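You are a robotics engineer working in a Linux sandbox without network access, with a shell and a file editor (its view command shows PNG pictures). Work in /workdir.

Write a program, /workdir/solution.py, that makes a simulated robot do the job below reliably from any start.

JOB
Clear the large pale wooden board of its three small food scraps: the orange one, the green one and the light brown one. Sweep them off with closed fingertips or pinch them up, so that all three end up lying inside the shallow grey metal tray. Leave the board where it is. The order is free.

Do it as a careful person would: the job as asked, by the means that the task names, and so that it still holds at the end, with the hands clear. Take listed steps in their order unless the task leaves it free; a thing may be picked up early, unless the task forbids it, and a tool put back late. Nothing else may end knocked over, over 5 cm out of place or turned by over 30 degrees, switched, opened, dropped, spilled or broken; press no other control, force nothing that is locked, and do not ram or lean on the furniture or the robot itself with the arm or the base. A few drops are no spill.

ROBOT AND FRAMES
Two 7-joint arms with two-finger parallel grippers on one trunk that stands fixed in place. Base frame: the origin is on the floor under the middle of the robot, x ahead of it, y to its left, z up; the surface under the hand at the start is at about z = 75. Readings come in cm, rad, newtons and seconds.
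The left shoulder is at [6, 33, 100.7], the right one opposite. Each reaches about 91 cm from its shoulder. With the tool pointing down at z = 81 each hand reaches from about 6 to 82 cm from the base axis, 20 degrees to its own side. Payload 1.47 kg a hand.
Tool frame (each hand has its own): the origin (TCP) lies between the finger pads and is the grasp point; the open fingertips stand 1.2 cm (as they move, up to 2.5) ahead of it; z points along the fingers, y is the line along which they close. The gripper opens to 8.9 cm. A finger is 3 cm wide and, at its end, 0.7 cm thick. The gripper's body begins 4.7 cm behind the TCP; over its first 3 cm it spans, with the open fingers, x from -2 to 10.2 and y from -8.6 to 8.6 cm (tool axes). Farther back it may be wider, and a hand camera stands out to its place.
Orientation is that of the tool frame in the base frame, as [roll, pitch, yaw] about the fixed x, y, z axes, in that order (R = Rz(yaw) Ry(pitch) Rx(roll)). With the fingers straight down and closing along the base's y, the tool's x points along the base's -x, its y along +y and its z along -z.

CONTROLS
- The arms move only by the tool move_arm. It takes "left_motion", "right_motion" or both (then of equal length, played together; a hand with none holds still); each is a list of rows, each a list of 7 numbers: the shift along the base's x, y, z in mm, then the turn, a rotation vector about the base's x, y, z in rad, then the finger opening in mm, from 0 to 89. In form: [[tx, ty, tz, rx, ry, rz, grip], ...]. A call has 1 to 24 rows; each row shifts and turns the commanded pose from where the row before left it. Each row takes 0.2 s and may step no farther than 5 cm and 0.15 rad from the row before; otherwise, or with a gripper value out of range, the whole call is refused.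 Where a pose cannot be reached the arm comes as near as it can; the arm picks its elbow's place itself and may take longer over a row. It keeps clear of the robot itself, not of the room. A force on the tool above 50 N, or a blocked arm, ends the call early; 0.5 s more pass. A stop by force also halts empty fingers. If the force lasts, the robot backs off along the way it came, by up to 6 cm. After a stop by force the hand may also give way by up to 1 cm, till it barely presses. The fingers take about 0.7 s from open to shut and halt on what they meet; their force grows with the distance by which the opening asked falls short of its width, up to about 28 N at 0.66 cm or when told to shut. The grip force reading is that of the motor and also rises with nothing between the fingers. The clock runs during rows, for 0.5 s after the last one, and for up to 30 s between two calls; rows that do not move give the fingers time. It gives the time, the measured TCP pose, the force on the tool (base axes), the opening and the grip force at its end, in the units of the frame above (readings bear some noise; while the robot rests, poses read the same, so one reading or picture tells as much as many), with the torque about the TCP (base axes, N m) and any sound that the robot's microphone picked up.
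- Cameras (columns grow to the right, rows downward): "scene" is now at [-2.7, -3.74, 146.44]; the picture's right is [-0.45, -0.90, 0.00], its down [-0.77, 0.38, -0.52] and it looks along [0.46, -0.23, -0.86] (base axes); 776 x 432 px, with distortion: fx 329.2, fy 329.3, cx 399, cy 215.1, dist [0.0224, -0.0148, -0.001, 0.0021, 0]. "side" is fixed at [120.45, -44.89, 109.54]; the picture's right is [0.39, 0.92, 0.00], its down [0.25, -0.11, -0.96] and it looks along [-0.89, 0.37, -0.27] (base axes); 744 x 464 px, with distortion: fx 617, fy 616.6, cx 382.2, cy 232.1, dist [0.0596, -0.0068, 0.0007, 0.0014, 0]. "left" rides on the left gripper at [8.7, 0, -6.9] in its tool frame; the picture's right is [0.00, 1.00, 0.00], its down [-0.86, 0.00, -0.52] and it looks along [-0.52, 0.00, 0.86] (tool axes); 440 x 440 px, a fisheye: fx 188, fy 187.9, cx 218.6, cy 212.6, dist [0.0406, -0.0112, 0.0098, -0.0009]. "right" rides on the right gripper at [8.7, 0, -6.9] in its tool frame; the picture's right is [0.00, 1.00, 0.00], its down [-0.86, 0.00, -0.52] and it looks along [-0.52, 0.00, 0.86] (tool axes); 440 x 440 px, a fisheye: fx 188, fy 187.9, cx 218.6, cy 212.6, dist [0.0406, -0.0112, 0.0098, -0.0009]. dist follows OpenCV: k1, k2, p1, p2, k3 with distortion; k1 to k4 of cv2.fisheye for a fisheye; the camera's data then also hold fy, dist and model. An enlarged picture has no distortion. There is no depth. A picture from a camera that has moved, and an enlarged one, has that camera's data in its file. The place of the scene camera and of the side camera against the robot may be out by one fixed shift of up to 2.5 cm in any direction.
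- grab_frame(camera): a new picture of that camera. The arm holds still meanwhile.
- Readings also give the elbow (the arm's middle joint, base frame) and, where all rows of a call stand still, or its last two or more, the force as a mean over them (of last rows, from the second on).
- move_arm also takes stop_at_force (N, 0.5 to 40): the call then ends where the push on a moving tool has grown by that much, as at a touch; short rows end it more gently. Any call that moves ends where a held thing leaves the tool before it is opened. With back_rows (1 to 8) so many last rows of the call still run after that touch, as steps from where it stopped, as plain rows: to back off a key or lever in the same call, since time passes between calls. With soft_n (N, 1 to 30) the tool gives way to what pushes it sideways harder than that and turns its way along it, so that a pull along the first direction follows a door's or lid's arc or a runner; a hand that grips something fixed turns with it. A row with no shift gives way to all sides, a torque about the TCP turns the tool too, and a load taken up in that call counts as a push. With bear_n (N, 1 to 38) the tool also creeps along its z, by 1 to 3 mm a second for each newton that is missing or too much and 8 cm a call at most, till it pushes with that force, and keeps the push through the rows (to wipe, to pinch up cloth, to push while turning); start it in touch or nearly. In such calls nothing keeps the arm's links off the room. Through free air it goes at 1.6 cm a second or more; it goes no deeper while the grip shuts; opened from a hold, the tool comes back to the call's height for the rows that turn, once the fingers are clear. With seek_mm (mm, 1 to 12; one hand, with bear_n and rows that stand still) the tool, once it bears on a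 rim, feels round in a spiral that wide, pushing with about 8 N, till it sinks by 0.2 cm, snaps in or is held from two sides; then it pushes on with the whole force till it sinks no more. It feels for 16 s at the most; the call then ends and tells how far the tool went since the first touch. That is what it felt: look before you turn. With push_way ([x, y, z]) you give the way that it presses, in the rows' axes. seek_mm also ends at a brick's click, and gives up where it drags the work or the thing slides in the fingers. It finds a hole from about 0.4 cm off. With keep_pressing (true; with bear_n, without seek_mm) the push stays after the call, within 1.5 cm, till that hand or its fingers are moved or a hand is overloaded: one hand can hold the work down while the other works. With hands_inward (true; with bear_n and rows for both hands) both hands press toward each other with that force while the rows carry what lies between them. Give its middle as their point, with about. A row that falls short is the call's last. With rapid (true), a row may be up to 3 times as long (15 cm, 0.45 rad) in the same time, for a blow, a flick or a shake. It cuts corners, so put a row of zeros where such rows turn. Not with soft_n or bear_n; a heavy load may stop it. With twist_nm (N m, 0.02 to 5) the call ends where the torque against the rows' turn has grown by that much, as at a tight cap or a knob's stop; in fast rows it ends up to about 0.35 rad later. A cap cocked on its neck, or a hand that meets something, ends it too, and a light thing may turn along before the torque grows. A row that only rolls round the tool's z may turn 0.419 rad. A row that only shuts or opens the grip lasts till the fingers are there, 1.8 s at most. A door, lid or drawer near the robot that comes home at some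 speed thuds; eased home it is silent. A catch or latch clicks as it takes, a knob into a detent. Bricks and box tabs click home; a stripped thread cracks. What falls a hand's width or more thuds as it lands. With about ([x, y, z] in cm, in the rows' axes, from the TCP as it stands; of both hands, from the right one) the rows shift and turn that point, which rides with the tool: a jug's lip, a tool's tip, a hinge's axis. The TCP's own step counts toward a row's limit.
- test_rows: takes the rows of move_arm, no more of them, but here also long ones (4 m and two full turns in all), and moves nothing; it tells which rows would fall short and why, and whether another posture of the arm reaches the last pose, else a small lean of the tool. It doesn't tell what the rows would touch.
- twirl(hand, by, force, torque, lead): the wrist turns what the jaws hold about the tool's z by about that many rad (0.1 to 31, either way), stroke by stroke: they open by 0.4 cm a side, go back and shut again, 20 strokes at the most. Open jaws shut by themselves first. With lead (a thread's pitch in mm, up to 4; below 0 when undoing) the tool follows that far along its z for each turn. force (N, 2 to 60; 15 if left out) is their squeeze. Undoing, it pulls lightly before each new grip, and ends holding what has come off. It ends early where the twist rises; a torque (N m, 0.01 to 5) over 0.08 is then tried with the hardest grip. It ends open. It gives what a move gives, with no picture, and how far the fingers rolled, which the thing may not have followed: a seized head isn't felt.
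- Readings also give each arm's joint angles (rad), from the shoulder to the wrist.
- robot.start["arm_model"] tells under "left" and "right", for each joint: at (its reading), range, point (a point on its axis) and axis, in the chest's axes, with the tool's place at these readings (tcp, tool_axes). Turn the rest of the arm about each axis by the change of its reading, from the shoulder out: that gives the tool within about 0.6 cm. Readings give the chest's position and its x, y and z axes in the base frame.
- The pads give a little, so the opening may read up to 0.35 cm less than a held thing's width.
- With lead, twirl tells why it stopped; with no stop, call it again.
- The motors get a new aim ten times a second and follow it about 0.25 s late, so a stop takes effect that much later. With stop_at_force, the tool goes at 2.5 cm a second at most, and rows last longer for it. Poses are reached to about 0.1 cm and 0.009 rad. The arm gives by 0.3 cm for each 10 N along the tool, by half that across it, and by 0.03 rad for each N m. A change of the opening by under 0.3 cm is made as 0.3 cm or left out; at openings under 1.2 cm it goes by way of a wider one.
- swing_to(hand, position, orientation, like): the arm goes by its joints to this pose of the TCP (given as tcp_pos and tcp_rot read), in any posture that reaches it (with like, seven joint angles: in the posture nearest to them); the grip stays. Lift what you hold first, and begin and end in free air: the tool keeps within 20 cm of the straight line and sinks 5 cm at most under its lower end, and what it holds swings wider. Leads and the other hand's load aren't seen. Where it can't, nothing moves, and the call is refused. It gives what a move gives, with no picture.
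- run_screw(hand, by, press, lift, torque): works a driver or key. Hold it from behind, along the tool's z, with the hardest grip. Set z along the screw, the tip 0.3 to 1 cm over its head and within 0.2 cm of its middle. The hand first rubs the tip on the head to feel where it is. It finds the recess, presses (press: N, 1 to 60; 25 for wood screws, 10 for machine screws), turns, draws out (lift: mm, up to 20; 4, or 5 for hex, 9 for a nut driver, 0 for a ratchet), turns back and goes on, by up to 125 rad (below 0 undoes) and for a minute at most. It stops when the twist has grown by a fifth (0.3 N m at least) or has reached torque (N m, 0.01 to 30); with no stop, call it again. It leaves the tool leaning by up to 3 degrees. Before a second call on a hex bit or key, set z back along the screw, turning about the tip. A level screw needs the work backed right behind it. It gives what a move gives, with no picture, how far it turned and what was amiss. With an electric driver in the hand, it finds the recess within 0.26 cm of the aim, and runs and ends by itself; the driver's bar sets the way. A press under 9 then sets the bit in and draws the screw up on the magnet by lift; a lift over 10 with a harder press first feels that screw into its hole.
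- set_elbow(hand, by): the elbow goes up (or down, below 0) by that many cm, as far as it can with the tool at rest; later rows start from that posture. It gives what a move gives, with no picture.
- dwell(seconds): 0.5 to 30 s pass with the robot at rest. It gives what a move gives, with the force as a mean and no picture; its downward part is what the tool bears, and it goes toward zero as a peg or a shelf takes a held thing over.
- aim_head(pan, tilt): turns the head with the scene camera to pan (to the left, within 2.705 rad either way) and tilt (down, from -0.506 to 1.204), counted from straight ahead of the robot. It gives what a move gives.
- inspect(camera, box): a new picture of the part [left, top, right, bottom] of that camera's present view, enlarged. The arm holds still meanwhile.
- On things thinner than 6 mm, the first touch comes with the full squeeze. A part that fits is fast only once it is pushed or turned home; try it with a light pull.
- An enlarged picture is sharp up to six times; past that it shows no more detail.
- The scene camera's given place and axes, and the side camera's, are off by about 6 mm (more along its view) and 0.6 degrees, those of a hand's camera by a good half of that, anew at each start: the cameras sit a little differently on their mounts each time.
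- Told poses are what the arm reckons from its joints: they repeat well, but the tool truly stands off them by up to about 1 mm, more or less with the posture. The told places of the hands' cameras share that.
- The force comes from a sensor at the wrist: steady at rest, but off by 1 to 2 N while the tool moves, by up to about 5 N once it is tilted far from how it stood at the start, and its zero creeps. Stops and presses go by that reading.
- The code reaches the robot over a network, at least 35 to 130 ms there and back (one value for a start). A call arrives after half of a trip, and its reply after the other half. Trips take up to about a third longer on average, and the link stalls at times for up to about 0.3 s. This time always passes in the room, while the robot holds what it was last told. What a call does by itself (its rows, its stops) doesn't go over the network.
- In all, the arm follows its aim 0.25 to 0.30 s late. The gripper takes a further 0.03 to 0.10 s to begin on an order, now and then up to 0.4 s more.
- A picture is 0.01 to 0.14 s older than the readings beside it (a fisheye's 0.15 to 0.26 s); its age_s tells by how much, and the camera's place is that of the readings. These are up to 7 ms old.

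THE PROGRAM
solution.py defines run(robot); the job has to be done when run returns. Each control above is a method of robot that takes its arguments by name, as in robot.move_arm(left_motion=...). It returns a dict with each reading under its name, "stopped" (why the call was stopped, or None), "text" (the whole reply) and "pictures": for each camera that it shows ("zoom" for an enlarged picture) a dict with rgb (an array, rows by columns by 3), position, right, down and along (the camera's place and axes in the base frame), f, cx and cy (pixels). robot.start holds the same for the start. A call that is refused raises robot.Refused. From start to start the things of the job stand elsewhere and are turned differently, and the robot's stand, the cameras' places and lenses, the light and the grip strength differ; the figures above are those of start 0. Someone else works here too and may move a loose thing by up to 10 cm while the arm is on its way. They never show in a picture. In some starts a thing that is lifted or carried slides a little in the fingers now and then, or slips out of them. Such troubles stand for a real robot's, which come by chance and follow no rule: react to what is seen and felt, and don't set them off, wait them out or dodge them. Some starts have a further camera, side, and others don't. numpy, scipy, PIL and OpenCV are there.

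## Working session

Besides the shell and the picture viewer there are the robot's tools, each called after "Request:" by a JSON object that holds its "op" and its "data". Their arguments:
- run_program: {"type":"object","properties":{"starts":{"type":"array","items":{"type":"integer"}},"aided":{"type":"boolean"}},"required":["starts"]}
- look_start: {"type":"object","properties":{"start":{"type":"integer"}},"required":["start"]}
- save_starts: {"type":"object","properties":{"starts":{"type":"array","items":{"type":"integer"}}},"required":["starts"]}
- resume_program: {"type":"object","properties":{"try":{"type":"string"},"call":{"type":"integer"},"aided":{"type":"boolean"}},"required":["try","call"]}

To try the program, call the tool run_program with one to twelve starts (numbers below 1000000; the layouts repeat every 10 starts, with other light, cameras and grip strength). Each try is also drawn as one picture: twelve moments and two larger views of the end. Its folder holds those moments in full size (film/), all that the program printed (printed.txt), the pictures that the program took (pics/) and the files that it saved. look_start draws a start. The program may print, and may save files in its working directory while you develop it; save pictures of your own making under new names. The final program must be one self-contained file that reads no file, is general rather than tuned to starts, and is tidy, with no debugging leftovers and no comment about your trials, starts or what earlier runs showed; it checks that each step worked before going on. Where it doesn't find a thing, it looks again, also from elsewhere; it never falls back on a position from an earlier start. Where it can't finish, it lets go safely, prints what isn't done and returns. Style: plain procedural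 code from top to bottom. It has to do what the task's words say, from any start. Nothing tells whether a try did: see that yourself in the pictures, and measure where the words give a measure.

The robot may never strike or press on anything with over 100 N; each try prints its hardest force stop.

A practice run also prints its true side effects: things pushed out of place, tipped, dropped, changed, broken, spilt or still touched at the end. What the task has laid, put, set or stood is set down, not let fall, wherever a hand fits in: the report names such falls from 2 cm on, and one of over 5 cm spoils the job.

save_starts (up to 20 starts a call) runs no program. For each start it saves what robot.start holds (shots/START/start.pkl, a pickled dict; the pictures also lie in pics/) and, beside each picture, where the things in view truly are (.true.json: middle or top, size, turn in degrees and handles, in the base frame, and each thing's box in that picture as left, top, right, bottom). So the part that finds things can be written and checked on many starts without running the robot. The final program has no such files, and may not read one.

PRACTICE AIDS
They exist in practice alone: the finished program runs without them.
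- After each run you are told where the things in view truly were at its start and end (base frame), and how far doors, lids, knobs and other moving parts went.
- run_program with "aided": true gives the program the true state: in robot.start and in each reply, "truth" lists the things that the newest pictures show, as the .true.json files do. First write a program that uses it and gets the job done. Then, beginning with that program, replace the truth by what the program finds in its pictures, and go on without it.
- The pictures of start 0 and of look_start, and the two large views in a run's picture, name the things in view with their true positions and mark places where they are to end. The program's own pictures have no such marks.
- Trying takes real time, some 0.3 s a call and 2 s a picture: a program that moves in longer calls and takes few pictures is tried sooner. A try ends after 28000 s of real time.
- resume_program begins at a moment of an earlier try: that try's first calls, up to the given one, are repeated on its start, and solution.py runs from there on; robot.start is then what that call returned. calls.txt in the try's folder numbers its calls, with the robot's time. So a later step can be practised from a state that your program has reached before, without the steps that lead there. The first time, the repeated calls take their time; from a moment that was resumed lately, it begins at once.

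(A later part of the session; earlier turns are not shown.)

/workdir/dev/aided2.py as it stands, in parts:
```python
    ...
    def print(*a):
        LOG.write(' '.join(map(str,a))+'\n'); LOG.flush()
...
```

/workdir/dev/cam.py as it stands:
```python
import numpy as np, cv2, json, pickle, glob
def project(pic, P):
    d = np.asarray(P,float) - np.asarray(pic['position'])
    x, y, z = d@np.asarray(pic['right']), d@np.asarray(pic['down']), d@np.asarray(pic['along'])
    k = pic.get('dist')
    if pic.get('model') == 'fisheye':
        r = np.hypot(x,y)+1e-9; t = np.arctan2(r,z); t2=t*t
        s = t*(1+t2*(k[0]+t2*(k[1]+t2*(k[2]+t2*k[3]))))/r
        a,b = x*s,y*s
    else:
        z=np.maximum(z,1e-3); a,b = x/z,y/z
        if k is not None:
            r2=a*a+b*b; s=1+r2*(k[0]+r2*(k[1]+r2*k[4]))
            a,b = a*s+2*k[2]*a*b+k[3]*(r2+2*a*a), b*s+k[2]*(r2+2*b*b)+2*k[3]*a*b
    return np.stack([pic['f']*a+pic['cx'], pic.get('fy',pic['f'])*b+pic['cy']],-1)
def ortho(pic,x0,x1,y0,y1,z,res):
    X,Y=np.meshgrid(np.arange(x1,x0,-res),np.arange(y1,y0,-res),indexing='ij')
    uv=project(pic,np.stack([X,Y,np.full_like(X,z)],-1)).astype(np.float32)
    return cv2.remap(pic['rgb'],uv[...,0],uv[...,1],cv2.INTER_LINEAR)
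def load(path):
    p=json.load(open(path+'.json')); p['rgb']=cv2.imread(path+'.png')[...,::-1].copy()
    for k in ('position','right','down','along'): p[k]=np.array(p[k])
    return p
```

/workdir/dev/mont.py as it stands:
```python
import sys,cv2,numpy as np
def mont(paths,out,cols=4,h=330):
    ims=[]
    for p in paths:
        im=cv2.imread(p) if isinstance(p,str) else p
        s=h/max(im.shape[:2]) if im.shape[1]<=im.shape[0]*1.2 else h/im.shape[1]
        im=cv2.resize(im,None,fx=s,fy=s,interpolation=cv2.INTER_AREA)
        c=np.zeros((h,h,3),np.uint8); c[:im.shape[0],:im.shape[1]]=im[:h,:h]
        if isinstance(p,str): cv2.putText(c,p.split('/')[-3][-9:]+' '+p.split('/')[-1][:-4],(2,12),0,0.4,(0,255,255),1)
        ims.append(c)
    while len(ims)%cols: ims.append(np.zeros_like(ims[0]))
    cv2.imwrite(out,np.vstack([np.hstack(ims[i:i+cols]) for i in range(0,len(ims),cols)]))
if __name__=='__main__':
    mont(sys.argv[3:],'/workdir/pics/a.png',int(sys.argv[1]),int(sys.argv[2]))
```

Request:
{"op": "run_program", "data": {"starts": [3,4,5,6,7,8,9,11,13,15], "aided": true}}

```text
start 3: the program ran to its end; ended at 235 s after 205 calls; force stops 0; side effects: none; picture: runs/004_start3/film.png
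truly, at the start (base frame, cm): orange peel scrap middle [42.5, 25.5, 78.8], turned 90.0 degrees; cookie sheet middle [43.3, -23.9, 76.0], turned 9.0 degrees; potato scrap middle [47.7, 16.6, 78.7], turned 91.0 degrees; lime scrap middle [54.4, 28.4, 78.7], turned 90.0 degrees; orange middle [65.3, -17.5, 78.8]; apple middle [70.0, -10.3, 78.8], turned 90.0 degrees; spare shelf board middle [52.5, 20.5, 76.5], turned -180.0 degrees; fruit bowl middle [70.0, -15.0, 78.6], turned 90.0 degrees; apple middle [74.1, -17.4, 78.8], turned -170.0 degrees; water bill envelope middle [47.0, 58.0, 75.2], turned 96.0 degrees; calculator TOTAL key middle [69.3, 44.7, 76.8], slid to -0.0 (shut 0.0, open 0.2); calculator TIMES key middle [69.3, 47.9, 76.8], slid to -0.0 (shut 0.0, open 0.2); calculator PLUS key middle [72.0, 44.7, 76.8], slid to -0.0 (shut 0.0, open 0.2); calculator 00 key middle [69.3, 51.1, 76.8], slid to -0.0 (shut 0.0, open 0.2); calculator 3 key middle [72.0, 47.9, 76.8], slid to -0.0 (shut 0.0, open 0.2); calculator 0 key middle [69.3, 54.3, 76.8], slid to -0.0 (shut 0.0, open 0.2)
truly, at the end (base frame, cm): orange peel scrap middle [42.5, 25.5, 78.8], turned 90.0 degrees; cookie sheet middle [43.3, -23.9, 76.0], turned 9.0 degrees; potato scrap middle [47.7, 16.6, 78.7], turned 91.0 degrees; lime scrap middle [54.4, 28.4, 78.7], turned 90.0 degrees; spare shelf board middle [52.5, 20.5, 76.5], turned -180.0 degrees; calculator TOTAL key middle [69.3, 44.7, 76.8], slid to -0.0 (shut 0.0, open 0.2); calculator PLUS key middle [72.0, 44.7, 76.8], slid to -0.0 (shut 0.0, open 0.2); calculator TIMES key middle [69.3, 47.9, 76.8], slid to -0.0 (shut 0.0, open 0.2); calculator MINUS key middle [74.7, 44.7, 76.8], slid to -0.0 (shut 0.0, open 0.2); calculator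 3 key middle [72.0, 47.9, 76.8], slid to -0.0 (shut 0.0, open 0.2); apple middle [70.0, -10.3, 78.8], turned 90.0 degrees; calculator CLEAR key middle [77.4, 44.7, 76.8], slid to -0.0 (shut 0.0, open 0.2); calculator 6 key middle [74.7, 47.9, 76.8], slid to -0.0 (shut 0.0, open 0.2); calculator 00 key middle [69.3, 51.1, 76.8], slid to -0.0 (shut 0.0, open 0.2); calculator 2 key middle [72.0, 51.1, 76.8], slid to -0.0 (shut 0.0, open 0.2); calculator 9 key middle [77.4, 47.9, 76.8], slid to -0.0 (shut 0.0, open 0.2)
truly, parts that move: calculator TOTAL key slides from 0 (shut) to 2 (open) mm: -0 at the start, -0 to -0 on the way, -0 at the end; calculator TIMES key slides from 0 (shut) to 2 (open) mm: -0 at the start, -0 to -0 on the way, -0 at the end; calculator PLUS key slides from 0 (shut) to 2 (open) mm: -0 at the start, -0 to -0 on the way, -0 at the end; calculator 00 key slides from 0 (shut) to 2 (open) mm: -0 at the start, -0 to -0 on the way, -0 at the end; calculator 3 key slides from 0 (shut) to 2 (open) mm: -0 at the start, -0 to -0 on the way, -0 at the end; calculator 0 key slides from 0 (shut) to 2 (open) mm: -0 at the start, -0 to -0 on the way, -0 at the end; calculator MINUS key slides from 0 (shut) to 2 (open) mm: -0 at the start, -0 to -0 on the way, -0 at the end; calculator 2 key slides from 0 (shut) to 2 (open) mm: -0 at the start, -0 to -0 on the way, -0 at the end

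start 4: the program ran to its end; ended at 76 s after 66 calls; force stops 0; side effects: none; picture: runs/004_start4/film.png
truly, at the start (base frame, cm): orange peel scrap middle [42.5, 20.5, 78.8], turned 90.0 degrees; cookie sheet middle [42.6, -26.2, 76.0], turned 9.0 degrees; potato scrap middle [47.7, 11.6, 78.7], turned 91.0 degrees; lime scrap middle [54.4, 23.4, 78.7], turned 90.0 degrees; orange middle [65.3, -22.5, 78.8]; apple middle [70.0, -15.3, 78.8], turned 90.0 degrees; fruit bowl middle [70.0, -20.0, 78.6], turned 90.0 degrees; spare shelf board middle [52.5, 15.5, 76.5], turned -180.0 degrees; apple middle [74.1, -22.4, 78.8], turned -170.0 degrees; water bill envelope middle [47.0, 53.0, 75.2], turned 96.0 degrees
truly, at the end (base frame, cm): orange peel scrap middle [43.2, -17.2, 76.2], turned 90.0 degrees; cookie sheet middle [42.6, -26.2, 76.0], turned 8.0 degrees; potato scrap middle [37.5, -17.1, 76.1], turned 92.0 degrees; lime scrap middle [40.7, -22.7, 76.1], turned 91.0 degrees; spare shelf board middle [52.5, 15.5, 76.5], turned 180.0 degrees; calculator TOTAL key middle [69.3, 39.7, 76.8], slid to -0.0 (shut 0.0, open 0.2); calculator PLUS key middle [72.0, 39.7, 76.8], slid to -0.0 (shut 0.0, open 0.2); calculator TIMES key middle [69.3, 42.9, 76.8], slid to -0.0 (shut 0.0, open 0.2); calculator MINUS key middle [74.7, 39.7, 76.8], slid to -0.0 (shut 0.0, open 0.2); calculator 3 key middle [72.0, 42.9, 76.8], slid to -0.0 (shut 0.0, open 0.2); apple middle [70.0, -15.3, 78.8], turned 90.0 degrees; calculator CLEAR key middle [77.4, 39.7, 76.8], slid to -0.0 (shut 0.0, open 0.2); calculator 6 key middle [74.7, 42.9, 76.8], slid to -0.0 (shut 0.0, open 0.2); calculator 00 key middle [69.3, 46.1, 76.8], slid to -0.0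 (shut 0.0, open 0.2); orange middle [65.3, -22.5, 78.8]; calculator 2 key middle [72.0, 46.1, 76.8], slid to -0.0 (shut 0.0, open 0.2)
truly, parts that move: calculator TOTAL key slides from 0 (shut) to 2 (open) mm: -0 at the start, -0 to -0 on the way, -0 at the end; calculator TIMES key slides from 0 (shut) to 2 (open) mm: -0 at the start, -0 to -0 on the way, -0 at the end; calculator 00 key slides from 0 (shut) to 2 (open) mm: -0 at the start, -0 to -0 on the way, -0 at the end; calculator 0 key slides from 0 (shut) to 2 (open) mm: -0 at the start, -0 to -0 on the way, -0 at the end; calculator PLUS key slides from 0 (shut) to 2 (open) mm: -0 at the start, -0 to -0 on the way, -0 at the end; calculator 3 key slides from 0 (shut) to 2 (open) mm: -0 at the start, -0 to -0 on the way, -0 at the end; calculator MINUS key slides from 0 (shut) to 2 (open) mm: -0 at the start, -0 to -0 on the way, -0 at the end; calculator CLEAR key slides from 0 (shut) to 2 (open) mm: -0 at the start, -0 to -0 on the way, -0 at the end

start 5: the program ran to its end; ended at 77 s after 66 calls; force stops 0; side effects: none; picture: runs/004_start5/film.png
truly, at the start (base frame, cm): orange peel scrap middle [37.5, 20.5, 78.8], turned 90.0 degrees; cookie sheet middle [38.9, -27.7, 76.0], turned -89.0 degrees; potato scrap middle [42.7, 11.6, 78.7], turned 91.0 degrees; lime scrap middle [49.4, 23.4, 78.7], turned 90.0 degrees; orange middle [60.3, -22.5, 78.8]; apple middle [65.0, -15.3, 78.8], turned 90.0 degrees; spare shelf board middle [47.5, 15.5, 76.5], turned -180.0 degrees; fruit bowl middle [65.0, -20.0, 78.6], turned 90.0 degrees; water bill envelope middle [42.0, 53.0, 75.2], turned 96.0 degrees; calculator TOTAL key middle [64.3, 39.7, 76.8], slid to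 -0.0 (shut 0.0, open 0.2); apple middle [69.1, -22.4, 78.8], turned -170.0 degrees; calculator TIMES key middle [64.3, 42.9, 76.8], slid to -0.0 (shut 0.0, open 0.2); calculator PLUS key middle [67.0, 39.7, 76.8], slid to -0.0 (shut 0.0, open 0.2); calculator 00 key middle [64.3, 46.1, 76.8], slid to -0.0 (shut 0.0, open 0.2); calculator 3 key middle [67.0, 42.9, 76.8], slid to -0.0 (shut 0.0, open 0.2); calculator 0 key middle [64.3, 49.3, 76.8], slid to -0.0 (shut 0.0, open 0.2)
truly, at the end (base frame, cm): orange peel scrap middle [39.3, -21.7, 76.2], turned 90.0 degrees; cookie sheet middle [38.9, -27.7, 76.0], turned -89.0 degrees; potato scrap middle [33.7, -21.6, 76.1], turned 91.0 degrees; lime scrap middle [36.7, -27.6, 76.1], turned 91.0 degrees; spare shelf board middle [47.5, 15.5, 76.5], turned -180.0 degrees; calculator TOTAL key middle [64.3, 39.7, 76.8], slid to -0.0 (shut 0.0, open 0.2); calculator PLUS key middle [67.0, 39.7, 76.8], slid to -0.0 (shut 0.0, open 0.2); calculator TIMES key middle [64.3, 42.9, 76.8], slid to -0.0 (shut 0.0, open 0.2); calculator MINUS key middle [69.7, 39.7, 76.8], slid to -0.0 (shut 0.0, open 0.2); orange middle [60.3, -22.5, 78.8]; calculator 3 key middle [67.0, 42.9, 76.8], slid to -0.0 (shut 0.0, open 0.2); calculator CLEAR key middle [72.4, 39.7, 76.8], slid to -0.0 (shut 0.0, open 0.2); apple middle [65.0, -15.3, 78.8], turned 90.0 degrees; calculator 6 key middle [69.7, 42.9, 76.8], slid to -0.0 (shut 0.0, open 0.2); calculator 00 key middle [64.3, 46.1, 76.8], slid to -0.0 (shut 0.0, open 0.2); calculator 2 key middle [67.0, 46.1, 76.8], slid to -0.0 (shut 0.0, open 0.2)
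truly, parts that move: calculator TOTAL key slides from 0 (shut) to 2 (open) mm: -0 at the start, -0 to -0 on the way, -0 at the end; calculator TIMES key slides from 0 (shut) to 2 (open) mm: -0 at the start, -0 to -0 on the way, -0 at the end; calculator PLUS key slides from 0 (shut) to 2 (open) mm: -0 at the start, -0 to -0 on the way, -0 at the end; calculator 00 key slides from 0 (shut) to 2 (open) mm: -0 at the start, -0 to -0 on the way, -0 at the end; calculator 3 key slides from 0 (shut) to 2 (open) mm: -0 at the start, -0 to -0 on the way, -0 at the end; calculator 0 key slides from 0 (shut) to 2 (open) mm: -0 at the start, -0 to -0 on the way, -0 at the end; calculator 2 key slides from 0 (shut) to 2 (open) mm: -0 at the start, -0 to -0 on the way, -0 at the end; calculator MINUS key slides from 0 (shut) to 2 (open) mm: -0 at the start, -0 to -0 on the way, -0 at the end

start 6: the program ran to its end; ended at 80 s after 66 calls; force stops 0; side effects: none; picture: runs/004_start6/film.png
truly, at the start (base frame, cm): orange peel scrap middle [42.5, 20.5, 78.8], turned 90.0 degrees; cookie sheet middle [42.3, -28.9, 76.0], turned 3.0 degrees; potato scrap middle [47.7, 11.6, 78.7], turned 91.0 degrees; lime scrap middle [54.4, 23.4, 78.7], turned 90.0 degrees; spare shelf board middle [52.5, 15.5, 76.5], turned -180.0 degrees; orange middle [65.3, -22.5, 78.8]; apple middle [70.0, -15.3, 78.8], turned 90.0 degrees; calculator TOTAL key middle [69.3, 39.7, 76.8], slid to -0.0 (shut 0.0, open 0.2); water bill envelope middle [47.0, 53.0, 75.2], turned 96.0 degrees; fruit bowl middle [70.0, -20.0, 78.6], turned 90.0 degrees; calculator TIMES key middle [69.3, 42.9, 76.8], slid to -0.0 (shut 0.0, open 0.2); calculator PLUS key middle [72.0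, 39.7, 76.8], slid to -0.0 (shut 0.0, open 0.2); calculator 00 key middle [69.3, 46.1, 76.8], slid to -0.0 (shut 0.0, open 0.2); calculator 3 key middle [72.0, 42.9, 76.8], slid to -0.0 (shut 0.0, open 0.2); apple middle [74.1, -22.3, 78.8], turned -170.0 degrees; calculator MINUS key middle [74.7, 39.7, 76.8], slid to -0.0 (shut 0.0, open 0.2)
truly, at the end (base frame, cm): orange peel scrap middle [43.5, -19.8, 76.2], turned 106.0 degrees; cookie sheet middle [42.3, -28.9, 76.0], turned 3.0 degrees; potato scrap middle [37.3, -20.0, 76.1], turned 91.0 degrees; lime scrap middle [40.3, -25.3, 76.1], turned 93.0 degrees; spare shelf board middle [52.5, 15.5, 76.5], turned -180.0 degrees; calculator TOTAL key middle [69.3, 39.7, 76.8], slid to -0.0 (shut 0.0, open 0.2); calculator PLUS key middle [72.0, 39.7, 76.8], slid to -0.0 (shut 0.0, open 0.2); calculator TIMES key middle [69.3, 42.9, 76.8], slid to -0.0 (shut 0.0, open 0.2); calculator MINUS key middle [74.7, 39.7, 76.8], slid to -0.0 (shut 0.0, open 0.2); calculator 3 key middle [72.0, 42.9, 76.8], slid to -0.0 (shut 0.0, open 0.2); calculator CLEAR key middle [77.4, 39.7, 76.8], slid to -0.0 (shut 0.0, open 0.2); apple middle [70.0, -15.3, 78.8], turned 90.0 degrees; calculator 6 key middle [74.7, 42.9, 76.8], slid to -0.0 (shut 0.0, open 0.2); calculator 00 key middle [69.3, 46.1, 76.8], slid to -0.0 (shut 0.0, open 0.2); orange middle [65.3, -22.5, 78.8]; calculator 2 key middle [72.0, 46.1, 76.8], slid to -0.0 (shut 0.0, open 0.2)
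truly, parts that move: calculator TOTAL key slides from 0 (shut) to 2 (open) mm: -0 at the start, -0 to -0 on the way, -0 at the end; calculator TIMES key slides from 0 (shut) to 2 (open) mm: -0 at the start, -0 to -0 on the way, -0 at the end; calculator PLUS key slides from 0 (shut) to 2 (open) mm: -0 at the start, -0 to -0 on the way, -0 at the end; calculator 00 key slides from 0 (shut) to 2 (open) mm: -0 at the start, -0 to -0 on the way, -0 at the end; calculator 3 key slides from 0 (shut) to 2 (open) mm: -0 at the start, -0 to -0 on the way, -0 at the end; calculator MINUS key slides from 0 (shut) to 2 (open) mm: -0 at the start, -0 to -0 on the way, -0 at the end; calculator 0 key slides from 0 (shut) to 2 (open) mm: -0 at the start, -0 to -0 on the way, -0 at the end; calculator 2 key slides from 0 (shut) to 2 (open) mm: -0 at the start, -0 to -0 on the way, -0 at the end

start 7: the program ran to its end; ended at 80 s after 66 calls; force stops 0; side effects: none; picture: runs/004_start7/film.png
truly, at the start (base frame, cm): orange peel scrap middle [42.5, 20.5, 78.8], turned 90.0 degrees; cookie sheet middle [42.7, -28.3, 76.0], turned 16.0 degrees; potato scrap middle [47.7, 11.6, 78.7], turned 91.0 degrees; lime scrap middle [54.4, 23.4, 78.7], turned 90.0 degrees; orange middle [65.3, -22.5, 78.8]; spare shelf board middle [52.5, 15.5, 76.5], turned -180.0 degrees; apple middle [70.0, -15.3, 78.8], turned 90.0 degrees; fruit bowl middle [70.0, -20.0, 78.6], turned 90.0 degrees; apple middle [74.1, -22.3, 78.8], turned -170.0 degrees; water bill envelope middle [47.0, 53.0, 75.2], turned 96.0 degrees
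truly, at the end (base frame, cm): orange peel scrap middle [43.3, -19.3, 76.2], turned 90.0 degrees; cookie sheet middle [42.7, -28.3, 76.0], turned 16.0 degrees; potato scrap middle [37.6, -19.3, 76.1], turned 92.0 degrees; lime scrap middle [40.8, -24.7, 76.1], turned 91.0 degrees; spare shelf board middle [52.5, 15.5, 76.5], turned -180.0 degrees; calculator TOTAL key middle [69.3, 39.7, 76.8], slid to -0.0 (shut 0.0, open 0.2); calculator PLUS key middle [72.0, 39.7, 76.8], slid to -0.0 (shut 0.0, open 0.2); calculator TIMES key middle [69.3, 42.9, 76.8], slid to -0.0 (shut 0.0, open 0.2); calculator MINUS key middle [74.7, 39.7, 76.8], slid to -0.0 (shut 0.0, open 0.2); calculator 3 key middle [72.0, 42.9, 76.8], slid to -0.0 (shut 0.0, open 0.2); calculator CLEAR key middle [77.4, 39.7, 76.8], slid to -0.0 (shut 0.0, open 0.2); apple middle [70.0, -15.3, 78.8], turned 90.0 degrees; calculator 6 key middle [74.7, 42.9, 76.8], slid to -0.0 (shut 0.0, open 0.2); calculator 00 key middle [69.3, 46.1, 76.8], slid to -0.0 (shut 0.0, open 0.2); orange middle [65.3, -22.5, 78.8]; calculator 2 key middle [72.0, 46.1, 76.8], slid to -0.0 (shut 0.0, open 0.2)
truly, parts that move: calculator TOTAL key slides from 0 (shut) to 2 (open) mm: -0 at the start, -0 to -0 on the way, -0 at the end; calculator TIMES key slides from 0 (shut) to 2 (open) mm: -0 at the start, -0 to -0 on the way, -0 at the end; calculator 00 key slides from 0 (shut) to 2 (open) mm: -0 at the start, -0 to -0 on the way, -0 at the end; calculator 0 key slides from 0 (shut) to 2 (open) mm: -0 at the start, -0 to -0 on the way, -0 at the end; calculator PLUS key slides from 0 (shut) to 2 (open) mm: -0 at the start, -0 to -0 on the way, -0 at the end; calculator 3 key slides from 0 (shut) to 2 (open) mm: -0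 at the start, -0 to -0 on the way, -0 at the end; calculator MINUS key slides from 0 (shut) to 2 (open) mm: -0 at the start, -0 to -0 on the way, -0 at the end; calculator CLEAR key slides from 0 (shut) to 2 (open) mm: -0 at the start, -0 to -0 on the way, -0 at the end

start 8: the program ran to its end; ended at 80 s after 66 calls; force stops 0; side effects: none; picture: runs/004_start8/film.png
truly, at the start (base frame, cm): orange peel scrap middle [37.5, 15.5, 78.8], turned 90.0 degrees; cookie sheet middle [35.7, -32.5, 76.0], turned -177.0 degrees; potato scrap middle [42.7, 6.6, 78.7], turned 91.0 degrees; lime scrap middle [49.4, 18.4, 78.7], turned 90.0 degrees; spare shelf board middle [47.5, 10.5, 76.5], turned -180.0 degrees; calculator TOTAL key middle [64.3, 34.7, 76.8], slid to -0.0 (shut 0.0, open 0.2); calculator TIMES key middle [64.3, 37.9, 76.8], slid to -0.0 (shut 0.0, open 0.2); water bill envelope middle [42.0, 48.0, 75.2], turned 96.0 degrees; calculator PLUS key middle [67.0, 34.7, 76.8], slid to -0.0 (shut 0.0, open 0.2); orange middle [60.3, -27.5, 78.8]; calculator 00 key middle [64.3, 41.1, 76.8], slid to -0.0 (shut 0.0, open 0.2); calculator 3 key middle [67.0, 37.9, 76.8], slid to -0.0 (shut 0.0, open 0.2); apple middle [65.0, -20.3, 78.8], turned 90.0 degrees; calculator MINUS key middle [69.7, 34.7, 76.8], slid to -0.0 (shut 0.0, open 0.2); calculator 2 key middle [67.0, 41.1, 76.8], slid to -0.0 (shut 0.0, open 0.2); calculator 0 key middle [64.3, 44.3, 76.8], slid to -0.0 (shut 0.0, open 0.2)
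truly, at the end (base frame, cm): orange peel scrap middle [36.2, -23.6, 76.2], turned 90.0 degrees; cookie sheet middle [35.7, -32.5, 76.0], turned -177.0 degrees; potato scrap middle [30.7, -23.5, 76.1], turned 91.0 degrees; lime scrap middle [33.6, -29.0, 76.1], turned 91.0 degrees; spare shelf board middle [47.5, 10.5, 76.5], turned -180.0 degrees; calculator TOTAL key middle [64.3, 34.7, 76.8], slid to -0.0 (shut 0.0, open 0.2); orange middle [60.3, -27.5, 78.8]; calculator PLUS key middle [67.0, 34.7, 76.8], slid to -0.0 (shut 0.0, open 0.2); calculator TIMES key middle [64.3, 37.9, 76.8], slid to -0.0 (shut 0.0, open 0.2); calculator MINUS key middle [69.7, 34.7, 76.8], slid to -0.0 (shut 0.0, open 0.2); calculator 3 key middle [67.0, 37.9, 76.8], slid to -0.0 (shut 0.0, open 0.2); apple middle [65.0, -20.3, 78.8], turned 90.0 degrees; calculator CLEAR key middle [72.4, 34.7, 76.8], slid to -0.0 (shut 0.0, open 0.2); calculator 6 key middle [69.7, 37.9, 76.8], slid to -0.0 (shut 0.0, open 0.2); calculator 00 key middle [64.3, 41.1, 76.8], slid to -0.0 (shut 0.0, open 0.2); fruit bowl middle [65.0, -25.0, 78.6], turned 90.0 degrees
truly, parts that move: calculator TOTAL key slides from 0 (shut) to 2 (open) mm: -0 at the start, -0 to -0 on the way, -0 at the end; calculator TIMES key slides from 0 (shut) to 2 (open) mm: -0 at the start, -0 to -0 on the way, -0 at the end; calculator PLUS key slides from 0 (shut) to 2 (open) mm: -0 at the start, -0 to -0 on the way, -0 at the end; calculator 00 key slides from 0 (shut) to 2 (open) mm: -0 at the start, -0 to -0 on the way, -0 at the end; calculator 3 key slides from 0 (shut) to 2 (open) mm: -0 at the start, -0 to -0 on the way, -0 at the end; calculator MINUS key slides from 0 (shut) to 2 (open) mm: -0 at the start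, -0 to -0 on the way, -0 at the end; calculator 2 key slides from 0 (shut) to 2 (open) mm: -0 at the start, -0 to -0 on the way, -0 at the end; calculator 0 key slides from 0 (shut) to 2 (open) mm: -0 at the start, -0 to -0 on the way, -0 at the end

start 9: the program ran to its end; ended at 81 s after 66 calls; force stops 0; side effects: none; picture: runs/004_start9/film.png
truly, at the start (base frame, cm): orange peel scrap middle [42.5, 15.5, 78.8], turned 90.0 degrees; cookie sheet middle [42.9, -32.9, 76.0], turned -11.0 degrees; potato scrap middle [47.7, 6.6, 78.7], turned 91.0 degrees; lime scrap middle [54.4, 18.4, 78.7], turned 90.0 degrees; spare shelf board middle [52.5, 10.5, 76.5], turned -180.0 degrees; orange middle [65.3, -27.5, 78.8]; water bill envelope middle [47.0, 48.0, 75.2], turned 96.0 degrees; apple middle [70.0, -20.3, 78.8], turned 90.0 degrees; calculator TOTAL key middle [69.3, 34.7, 76.8], slid to -0.0 (shut 0.0, open 0.2); calculator TIMES key middle [69.3, 37.9, 76.8], slid to -0.0 (shut 0.0, open 0.2); fruit bowl middle [70.0, -25.0, 78.6], turned 90.0 degrees; calculator PLUS key middle [72.0, 34.7, 76.8], slid to -0.0 (shut 0.0, open 0.2); calculator 00 key middle [69.3, 41.1, 76.8], slid to -0.0 (shut 0.0, open 0.2); calculator 3 key middle [72.0, 37.9, 76.8], slid to -0.0 (shut 0.0, open 0.2); calculator 0 key middle [69.3, 44.3, 76.8], slid to -0.0 (shut 0.0, open 0.2); apple middle [74.1, -27.3, 78.8], turned -170.0 degrees
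truly, at the end (base frame, cm): orange peel scrap middle [43.4, -23.9, 76.2], turned 92.0 degrees; cookie sheet middle [42.9, -32.9, 76.0], turned -11.0 degrees; potato scrap middle [37.9, -23.9, 76.1], turned 91.0 degrees; lime scrap middle [40.8, -29.2, 76.1], turned 93.0 degrees; spare shelf board middle [52.5, 10.5, 76.5], turned -180.0 degrees; calculator TOTAL key middle [69.3, 34.7, 76.8], slid to -0.0 (shut 0.0, open 0.2); calculator PLUS key middle [72.0, 34.7, 76.8], slid to -0.0 (shut 0.0, open 0.2); calculator TIMES key middle [69.3, 37.9, 76.8], slid to -0.0 (shut 0.0, open 0.2); calculator MINUS key middle [74.7, 34.7, 76.8], slid to -0.0 (shut 0.0, open 0.2); orange middle [65.3, -27.5, 78.8]; calculator 3 key middle [72.0, 37.9, 76.8], slid to -0.0 (shut 0.0, open 0.2); apple middle [70.0, -20.3, 78.8], turned 90.0 degrees; calculator CLEAR key middle [77.4, 34.7, 76.8], slid to -0.0 (shut 0.0, open 0.2); calculator 6 key middle [74.7, 37.9, 76.8], slid to -0.0 (shut 0.0, open 0.2); calculator 00 key middle [69.3, 41.1, 76.8], slid to -0.0 (shut 0.0, open 0.2); calculator 2 key middle [72.0, 41.1, 76.8], slid to -0.0 (shut 0.0, open 0.2)
truly, parts that move: calculator TOTAL key slides from 0 (shut) to 2 (open) mm: -0 at the start, -0 to -0 on the way, -0 at the end; calculator TIMES key slides from 0 (shut) to 2 (open) mm: -0 at the start, -0 to -0 on the way, -0 at the end; calculator PLUS key slides from 0 (shut) to 2 (open) mm: -0 at the start, -0 to -0 on the way, -0 at the end; calculator 00 key slides from 0 (shut) to 2 (open) mm: -0 at the start, -0 to -0 on the way, -0 at the end; calculator 3 key slides from 0 (shut) to 2 (open) mm: -0 at the start, -0 to -0 on the way, -0 at the end; calculator 0 key slides from 0 (shut) to 2 (open) mm: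 -0 at the start, -0 to -0 on the way, -0 at the end; calculator 2 key slides from 0 (shut) to 2 (open) mm: -0 at the start, -0 to -0 on the way, -0 at the end; calculator MINUS key slides from 0 (shut) to 2 (open) mm: -0 at the start, -0 to -0 on the way, -0 at the end

start 11: the program ran to its end; ended at 77 s after 66 calls; force stops 0; side effects: none; picture: runs/004_start11/film.png
truly, at the start (base frame, cm): orange peel scrap middle [47.5, 20.5, 78.8], turned 90.0 degrees; cookie sheet middle [45.4, -27.8, 76.0], turned 178.0 degrees; potato scrap middle [52.7, 11.6, 78.7], turned 91.0 degrees; lime scrap middle [59.4, 23.4, 78.7], turned 90.0 degrees; spare shelf board middle [57.5, 15.5, 76.5], turned -180.0 degrees; water bill envelope middle [52.0, 53.0, 75.2], turned 96.0 degrees
truly, at the end (base frame, cm): orange peel scrap middle [45.9, -18.8, 76.2], turned 90.0 degrees; cookie sheet middle [45.4, -27.8, 76.0], turned 178.0 degrees; potato scrap middle [40.3, -18.7, 76.1], turned 93.0 degrees; lime scrap middle [43.4, -24.2, 76.1], turned 90.0 degrees; spare shelf board middle [57.5, 15.5, 76.5], turned -180.0 degrees; calculator TOTAL key middle [74.3, 39.7, 76.8], slid to -0.0 (shut 0.0, open 0.2); calculator PLUS key middle [77.0, 39.7, 76.8], slid to -0.0 (shut 0.0, open 0.2); calculator TIMES key middle [74.3, 42.9, 76.8], slid to -0.0 (shut 0.0, open 0.2); calculator MINUS key middle [79.7, 39.7, 76.8], slid to -0.0 (shut 0.0, open 0.2); calculator 3 key middle [77.0, 42.9, 76.8], slid to -0.0 (shut 0.0, open 0.2); apple middle [75.0, -15.3, 78.8], turned 90.0 degrees; calculator CLEAR key middle [82.4, 39.7, 76.8], slid to -0.0 (shut 0.0, open 0.2); calculator 6 key middle [79.7, 42.9, 76.8], slid to -0.0 (shut 0.0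, open 0.2); calculator 00 key middle [74.3, 46.1, 76.8], slid to -0.0 (shut 0.0, open 0.2); calculator 2 key middle [77.0, 46.1, 76.8], slid to -0.0 (shut 0.0, open 0.2); calculator 9 key middle [82.4, 42.9, 76.8], slid to -0.0 (shut 0.0, open 0.2)
truly, parts that move: calculator TOTAL key slides from 0 (shut) to 2 (open) mm: -0 at the start, -0 to -0 on the way, -0 at the end; calculator PLUS key slides from 0 (shut) to 2 (open) mm: -0 at the start, -0 to -0 on the way, -0 at the end; calculator TIMES key slides from 0 (shut) to 2 (open) mm: -0 at the start, -0 to -0 on the way, -0 at the end; calculator MINUS key slides from 0 (shut) to 2 (open) mm: -0 at the start, -0 to -0 on the way, -0 at the end; calculator 3 key slides from 0 (shut) to 2 (open) mm: -0 at the start, -0 to -0 on the way, -0 at the end; calculator CLEAR key slides from 0 (shut) to 2 (open) mm: -0 at the start, -0 to -0 on the way, -0 at the end; calculator 6 key slides from 0 (shut) to 2 (open) mm: -0 at the start, -0 to -0 on the way, -0 at the end; calculator 00 key slides from 0 (shut) to 2 (open) mm: -0 at the start, -0 to -0 on the way, -0 at the end

start 13: the program ran to its end; ended at 246 s after 205 calls; force stops 0; side effects: none; picture: runs/004_start13/film.png
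truly, at the start (base frame, cm): orange peel scrap middle [42.5, 25.5, 78.8], turned 90.0 degrees; cookie sheet middle [43.3, -23.9, 76.0], turned 9.0 degrees; potato scrap middle [47.7, 16.6, 78.7], turned 91.0 degrees; lime scrap middle [54.4, 28.4, 78.7], turned 90.0 degrees; spare shelf board middle [52.5, 20.5, 76.5], turned -180.0 degrees; calculator TOTAL key middle [69.3, 44.7, 76.8], slid to -0.0 (shut 0.0, open 0.2); water bill envelope middle [47.0, 58.0, 75.2], turned 96.0 degrees; orange middle [65.3, -17.5, 78.8]; calculator TIMES key middle [69.3, 47.9, 76.8], slid to -0.0 (shut 0.0, open 0.2); calculator PLUS key middle [72.0, 44.7, 76.8], slid to -0.0 (shut 0.0, open 0.2); apple middle [70.0, -10.3, 78.8], turned 90.0 degrees; calculator 00 key middle [69.3, 51.1, 76.8], slid to -0.0 (shut 0.0, open 0.2); calculator 3 key middle [72.0, 47.9, 76.8], slid to -0.0 (shut 0.0, open 0.2); calculator MINUS key middle [74.7, 44.7, 76.8], slid to -0.0 (shut 0.0, open 0.2); fruit bowl middle [70.0, -15.0, 78.6], turned 90.0 degrees; calculator 0 key middle [69.3, 54.3, 76.8], slid to -0.0 (shut 0.0, open 0.2)
truly, at the end (base frame, cm): orange peel scrap middle [42.5, 25.5, 78.8], turned 90.0 degrees; cookie sheet middle [43.3, -23.9, 76.0], turned 9.0 degrees; potato scrap middle [47.7, 16.6, 78.7], turned 91.0 degrees; lime scrap middle [54.4, 28.4, 78.7], turned 90.0 degrees; spare shelf board middle [52.5, 20.5, 76.5], turned -180.0 degrees; calculator TOTAL key middle [69.3, 44.7, 76.8], slid to -0.0 (shut 0.0, open 0.2); calculator PLUS key middle [72.0, 44.7, 76.8], slid to -0.0 (shut 0.0, open 0.2); calculator TIMES key middle [69.3, 47.9, 76.8], slid to -0.0 (shut 0.0, open 0.2); calculator MINUS key middle [74.7, 44.7, 76.8], slid to -0.0 (shut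 0.0, open 0.2); calculator 3 key middle [72.0, 47.9, 76.8], slid to -0.0 (shut 0.0, open 0.2); apple middle [70.0, -10.3, 78.8], turned 90.0 degrees; calculator CLEAR key middle [77.4, 44.7, 76.8], slid to -0.0 (shut 0.0, open 0.2); calculator 6 key middle [74.7, 47.9, 76.8], slid to -0.0 (shut 0.0, open 0.2); calculator 00 key middle [69.3, 51.1, 76.8], slid to -0.0 (shut 0.0, open 0.2); calculator 2 key middle [72.0, 51.1, 76.8], slid to -0.0 (shut 0.0, open 0.2); calculator 9 key middle [77.4, 47.9, 76.8], slid to -0.0 (shut 0.0, open 0.2)
truly, parts that move: calculator TOTAL key slides from 0 (shut) to 2 (open) mm: -0 at the start, -0 to -0 on the way, -0 at the end; calculator TIMES key slides from 0 (shut) to 2 (open) mm: -0 at the start, -0 to -0 on the way, -0 at the end; calculator PLUS key slides from 0 (shut) to 2 (open) mm: -0 at the start, -0 to -0 on the way, -0 at the end; calculator 00 key slides from 0 (shut) to 2 (open) mm: -0 at the start, -0 to -0 on the way, -0 at the end; calculator 3 key slides from 0 (shut) to 2 (open) mm: -0 at the start, -0 to -0 on the way, -0 at the end; calculator MINUS key slides from 0 (shut) to 2 (open) mm: -0 at the start, -0 to -0 on the way, -0 at the end; calculator 0 key slides from 0 (shut) to 2 (open) mm: -0 at the start, -0 to -0 on the way, -0 at the end; calculator 2 key slides from 0 (shut) to 2 (open) mm: -0 at the start, -0 to -0 on the way, -0 at the end

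start 15: the program ran to its end; ended at 77 s after 66 calls; force stops 0; side effects: none; picture: runs/004_start15/film.png
truly, at the start (base frame, cm): orange peel scrap middle [37.5, 20.5, 78.8], turned 90.0 degrees; cookie sheet middle [38.9, -27.7, 76.0], turned -89.0 degrees; potato scrap middle [42.7, 11.6, 78.7], turned 91.0 degrees; lime scrap middle [49.4, 23.4, 78.7], turned 90.0 degrees; orange middle [60.3, -22.5, 78.8]; apple middle [65.0, -15.3, 78.8], turned 90.0 degrees; fruit bowl middle [65.0, -20.0, 78.6], turned 90.0 degrees; spare shelf board middle [47.5, 15.5, 76.5], turned -180.0 degrees; apple middle [69.1, -22.4, 78.8], turned -170.0 degrees; calculator TOTAL key middle [64.3, 39.7, 76.8], slid to -0.0 (shut 0.0, open 0.2); calculator TIMES key middle [64.3, 42.9, 76.8], slid to -0.0 (shut 0.0, open 0.2); water bill envelope middle [42.0, 53.0, 75.2], turned 96.0 degrees; calculator PLUS key middle [67.0, 39.7, 76.8], slid to -0.0 (shut 0.0, open 0.2); calculator 00 key middle [64.3, 46.1, 76.8], slid to -0.0 (shut 0.0, open 0.2); calculator 3 key middle [67.0, 42.9, 76.8], slid to -0.0 (shut 0.0, open 0.2); calculator MINUS key middle [69.7, 39.7, 76.8], slid to -0.0 (shut 0.0, open 0.2)
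truly, at the end (base frame, cm): orange peel scrap middle [39.4, -21.7, 76.2], turned 91.0 degrees; cookie sheet middle [38.9, -27.7, 76.0], turned -88.0 degrees; potato scrap middle [33.8, -21.7, 76.1], turned 90.0 degrees; lime scrap middle [36.8, -27.5, 76.1], turned 96.0 degrees; spare shelf board middle [47.5, 15.5, 76.5], turned -180.0 degrees; calculator TOTAL key middle [64.3, 39.7, 76.8], slid to -0.0 (shut 0.0, open 0.2); calculator PLUS key middle [67.0, 39.7, 76.8], slid to -0.0 (shut 0.0, open 0.2); calculator TIMES key middle [64.3, 42.9, 76.8], slid to -0.0 (shut 0.0, open 0.2); calculator MINUS key middle [69.7, 39.7, 76.8], slid to -0.0 (shut 0.0, open 0.2); orange middle [60.3, -22.5, 78.8]; calculator 3 key middle [67.0, 42.9, 76.8], slid to -0.0 (shut 0.0, open 0.2); calculator CLEAR key middle [72.4, 39.7, 76.8], slid to -0.0 (shut 0.0, open 0.2); apple middle [65.0, -15.3, 78.8], turned 90.0 degrees; calculator 6 key middle [69.7, 42.9, 76.8], slid to -0.0 (shut 0.0, open 0.2); calculator 00 key middle [64.3, 46.1, 76.8], slid to -0.0 (shut 0.0, open 0.2); calculator 2 key middle [67.0, 46.1, 76.8], slid to -0.0 (shut 0.0, open 0.2)
truly, parts that move: calculator TOTAL key slides from 0 (shut) to 2 (open) mm: -0 at the start, -0 to -0 on the way, -0 at the end; calculator TIMES key slides from 0 (shut) to 2 (open) mm: -0 at the start, -0 to -0 on the way, -0 at the end; calculator PLUS key slides from 0 (shut) to 2 (open) mm: -0 at the start, -0 to -0 on the way, -0 at the end; calculator 00 key slides from 0 (shut) to 2 (open) mm: -0 at the start, -0 to -0 on the way, -0 at the end; calculator 3 key slides from 0 (shut) to 2 (open) mm: -0 at the start, -0 to -0 on the way, -0 at the end; calculator MINUS key slides from 0 (shut) to 2 (open)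 mm: -0 at the start, -0 to -0 on the way, -0 at the end; calculator 0 key slides from 0 (shut) to 2 (open) mm: -0 at the start, -0 to -0 on the way, -0 at the end; calculator 2 key slides from 0 (shut) to 2 (open) mm: -0 at the start, -0 to -0 on the way, -0 at the end
```

```bash
cd /workdir/runs; head -14 004_start3/log.txt | cut -c1-260; echo; head -8 004_start13/log.txt | cut -c1-260; echo; grep -n -B1 -A0 "orange" 004_start6/log.txt | cut -c1-150; echo; for i in 4 5 6 7 8 9 11 15; do echo $i $(grep -E "^(close|carry)" 004_start$i/log.txt | awk '{printf "%s/%s ", $5,$6}'); done
```

```text
park [42.05, -41.93, 108.0] 8.88 0.0 [-0.2, 0.0, -0.1]  3.4 
park [39.92, 38.01, 108.06] 8.88 0.1 [-0.3, -0.2, 0.3]  5.5 
look [55.61, 20.61, 100.94] 8.88 0.0 [0.0, -0.3, 0.0]  8.5 
hover [53.07, 19.32, 96.07] 5.48 0.0 [0.1, -0.6, 0.1]  10.3 
near [53.06, 19.33, 96.06] 5.48 0.1 [-0.1, -0.2, 0.2]  11.4 
touch [51.34, 20.24, 93.75] 5.48 0.1 [-0.2, -0.3, 0.2]  23.4 
close [51.34, 20.14, 94.11] 0.0 18.5 [-0.2, 0.0, 0.2]  26.0 
lift [51.35, 20.15, 94.11] 0.0 18.2 [0.0, 0.0, 0.2]  26.7 
carry [51.35, 20.15, 94.1] 0.0 18.2 [-0.2, -0.1, 0.3]  27.6 
up [51.35, 20.15, 94.1] 5.51 0.0 [-0.3, -0.1, 0.1]  29.1 
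park [39.97, 38.01, 108.06] 8.88 0.0 [-0.2, -0.2, -0.1]  31.1 
look [55.53, 20.48, 100.96] 8.88 0.0 [-0.2, 0.1, 0.2]  33.3 
hover [53.11, 19.25, 96.17] 5.48 0.0 [-0.3, -0.6, 0.1]  35.0 
near [53.1, 19.25, 96.17] 5.48 0.0 [-0.3, -0.1, 0.2]  36.0 

park [41.92, -41.93, 108.04] 8.88 0.1 [0.2, 0.7, 0.2]  2.5 
park [39.97, 37.99, 107.99] 8.88 0.0 [0.0, -0.1, 0.2]  5.1 
look [55.58, 20.44, 101.01] 8.88 0.2 [0.0, 0.0, 0.2]  7.6 
hover [53.07, 19.31, 96.12] 5.48 0.2 [0.0, 0.1, -0.3]  9.4 
near [53.07, 19.33, 96.15] 5.48 0.1 [0.1, -0.1, 0.1]  10.6 
touch [51.32, 19.96, 93.55] 5.48 0.0 [-0.1, 0.0, 0.0]  21.2 
close [51.33, 19.97, 93.95] 0.0 13.3 [0.0, 0.1, -0.2]  23.1 
lift [51.33, 19.97, 93.95] 0.0 12.9 [0.0, 0.1, -0.1]  24.0 

21-close [42.58, 20.56, 80.64] 2.28 27.7 [-0.2, -0.1, 0.1]  37.8 
22:   moved orange peel scrap [42.6, 20.5, 78.8] [42.5, 20.6, 80.0] 90.0 1
23-lift [42.5, 20.69, 81.78] 2.28 28.2 [0.0, -0.1, 0.1]  39.6 
24:   moved orange peel scrap [42.5, 20.6, 80.0] [42.6, -20.0, 79.4] 96.0 52
25-carry [42.91, -19.97, 81.74] 1.68 28.2 [0.1, -0.2, 0.3]  43.8 
26:   moved orange peel scrap [42.6, -20.0, 79.4] [42.5, -19.9, 76.8] 96.0 52
--
28-set [42.77, -19.94, 79.03] 1.68 27.4 [0.2, -0.2, 0.4] stopped in row 3 (left hand): the force on the tool changed by as much as was asked; the comm
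29:   moved orange peel scrap [42.5, -20.0, 76.7] [43.5, -19.8, 76.2] 106.0 5

4 2.11/27.5 2.01/28.2 2.31/27.8 2.31/27.7 2.28/28.2 2.28/27.9
5 2.13/28.3 2.13/28.0 2.31/28.0 2.31/28.3 2.28/28.1 2.28/27.6
6 2.12/28.3 2.12/27.3 2.28/27.7 1.68/28.2 2.28/27.6 2.28/27.8
7 2.13/28.0 2.03/28.6 2.29/28.3 2.29/27.8 2.29/27.7 2.29/27.5
8 2.12/27.6 2.12/27.9 2.3/27.4 2.3/28.4 2.27/28.6 2.27/28.0
9 2.11/25.8 2.11/25.8 2.31/26.1 2.2/26.4 2.29/26.0 2.29/25.7
11 2.13/27.8 2.03/27.9 2.27/27.4 2.27/28.1 2.27/27.5 2.27/27.9
15 2.13/27.9 2.13/28.1 2.32/27.8 2.28/28.2 2.28/27.6 2.28/27.7
```

```bash
cd /workdir; python3 - <<'E'
import pickle
for i in range(20):
    s=pickle.load(open(f'shots/{i}/start.pkl','rb'))
    print(i,s['left_joint angles'],s['right_joint angles'])
E
python3 dev/mont.py 3 500 runs/004_start3/film/0[0-2]*.png
```

```text
0 [0.641, -0.393, -0.26, 2.061, -0.099, 1.463, -2.731] [-1.056, 0.616, 1.573, 1.836, -0.632, 1.356, -2.47]
1 [0.66, -0.361, -0.264, 2.1, -0.094, 1.391, -2.712] [0.857, -0.312, -0.201, 2.021, -0.063, 1.428, -2.468]
2 [0.642, -0.403, -0.267, 2.107, -0.105, 1.426, -2.731] [0.846, -0.312, -0.192, 2.047, -0.059, 1.4, -2.471]
3 [-0.728, -0.525, 0.564, 2.265, 0.279, 1.342, 2.848] [0.113, 0.243, 0.524, 1.606, -0.126, 1.328, -2.485]
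4 [1.101, -0.717, -0.609, 2.161, -0.386, 1.6, -2.538] [0.937, -0.176, -0.435, 2.084, -0.079, 1.22, -2.604]
5 [1.319, -0.85, -0.925, 2.225, -0.644, 1.527, -2.508] [0.527, -0.093, -0.005, 1.995, 0.0, 1.239, -2.621]
6 [1.257, -0.49, -0.922, 2.185, -0.401, 1.293, -2.628] [0.456, -0.08, 0.073, 1.937, 0.007, 1.286, -2.615]
7 [0.599, -0.532, -0.29, 2.227, -0.147, 1.429, -2.775] [1.447, -0.391, -0.866, 2.063, -0.302, 1.351, -2.454]
8 [0.663, -0.375, -0.281, 2.196, -0.105, 1.311, -2.714] [1.044, -0.457, -0.386, 2.121, -0.169, 1.452, -2.429]
9 [1.276, -0.482, -0.913, 2.112, -0.382, 1.356, -2.634] [1.426, -0.476, -0.869, 2.162, -0.372, 1.318, -2.431]
10 [0.623, -0.466, -0.281, 2.175, -0.126, 1.419, -2.751] [1.447, -0.393, -0.885, 2.124, -0.312, 1.286, -2.45]
11 [0.62, -0.489, -0.291, 2.238, -0.138, 1.377, -2.754] [1.056, -0.438, -0.391, 2.115, -0.164, 1.438, -2.423]
12 [0.642, -0.438, -0.288, 2.22, -0.124, 1.346, -2.737] [1.454, -0.293, -0.873, 2.012, -0.229, 1.328, -2.482]
13 [-1.15, -0.661, 0.918, 2.129, 0.511, 1.468, 2.735] [0.646, -0.211, 0.026, 1.969, 0.005, 1.386, -2.471]
14 [1.92, -0.892, -1.363, 1.787, -0.866, 1.592, -2.494] [0.749, -0.15, -0.243, 1.96, -0.037, 1.326, -2.621]
15 [0.635, -0.44, -0.279, 2.171, -0.119, 1.395, -2.74] [0.925, -0.164, -0.422, 2.103, -0.072, 1.185, -2.606]
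16 [0.646, -0.403, -0.272, 2.133, -0.108, 1.401, -2.728] [1.04, -0.405, -0.37, 2.053, -0.143, 1.47, -2.429]
17 [1.494, -0.604, -0.838, 2.016, -0.435, 1.559, -2.381] [0.454, -0.059, 0.091, 1.895, 0.005, 1.306, -2.599]
18 [1.07, -0.433, -0.4, 2.101, -0.166, 1.445, -2.417] [1.433, -0.447, -0.859, 2.101, -0.342, 1.358, -2.44]
19 [0.695, -0.22, -0.236, 2.115, -0.054, 1.243, -2.662] [0.749, -0.147, -0.241, 1.95, -0.037, 1.335, -2.621]
```

View /workdir/pics/a.png

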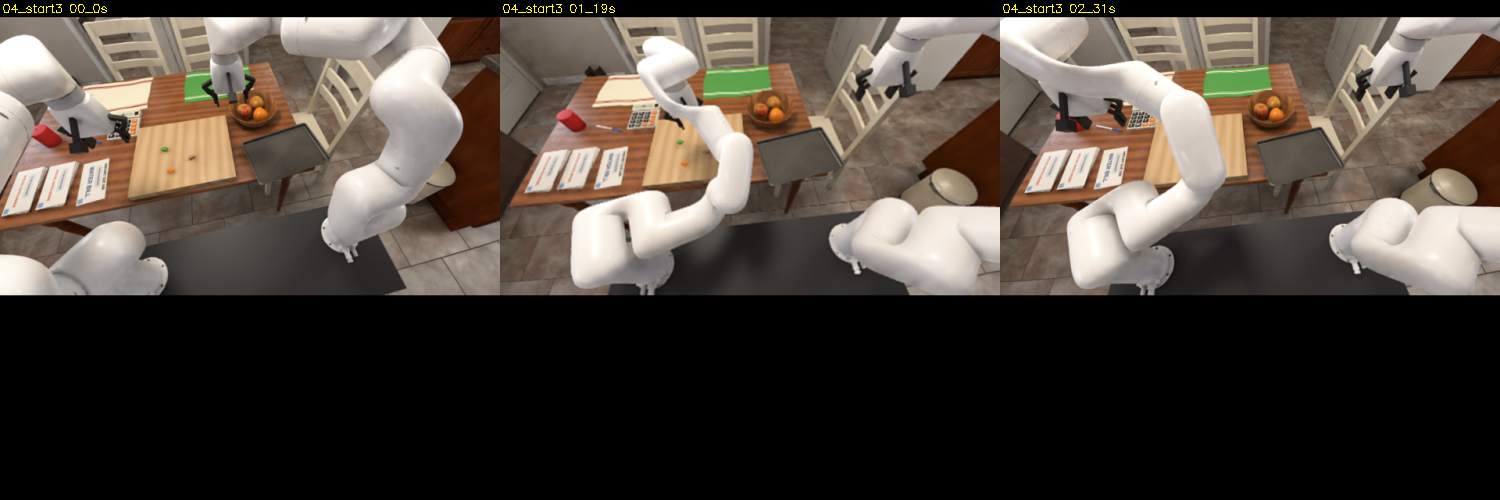

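```bash
cd /workdir; for d in runs/004_start*; do awk -v d=$d '/moved/{l=$0; getline; if ($1!="lift" && $1!="carry" && $1!="lower" && $1!="set") print d, l, "| next:", $1}' $d/log.txt; done | cut -c1-170 | head; cat > dev/data.py <<'E'
import glob,json,os,numpy as np
from cam import *
def runs():
    return sorted(glob.glob('/workdir/runs/004_start*'),key=lambda s:int(s.split('start')[-1]))
def pics(d):
    fs=sorted(f[:-4] for f in glob.glob(d+'/pics/*.png'))
    tr=[json.loads(l) for l in open(d+'/truth.jsonl')]
    state={}; out=[]
    zero=[f for f in fs if '/000_' in f]; rest=[f for f in fs if '/000_' not in f]
    for t in tr[0]['truth']: state[t['name']]=t
    for f in zero: out.append((f,dict(state)))
    assert len(rest)==len(tr)-1,(d,len(rest),len(tr))
    for f,r in zip(rest,tr[1:]):
        for t in r['truth']: state[t['name']]=t
        out.append((f,dict(state)))
    return out
E
cd dev; python3 - <<'E'
from data import *
from mont import mont
ims=[]
for d in runs():
    if d.endswith('t3') or d.endswith('t13'): continue
    P=pics(d)
    z=[(f,t) for f,t in P if 'zoom' in f]
    lf=[(f,t) for f,t in P if 'left' in f]
    row=[]
    for (f,t) in (z[0],lf[1],z[1]):
        c=t['potato scrap']['centre']; p=load(f)
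        row.append(ortho(p,c[0]-5,c[0]+5,c[1]-5,c[1]+5,78.8,0.05)[...,::-1])
    ims.append(row)
mont([r[k] for k in range(3) for r in ims],'/workdir/pics/a.png',8,200)
E
```

```text
runs/004_start6    moved orange peel scrap [42.5, -20.0, 76.7] [43.5, -19.8, 76.2] 106.0 5 | next: open
```

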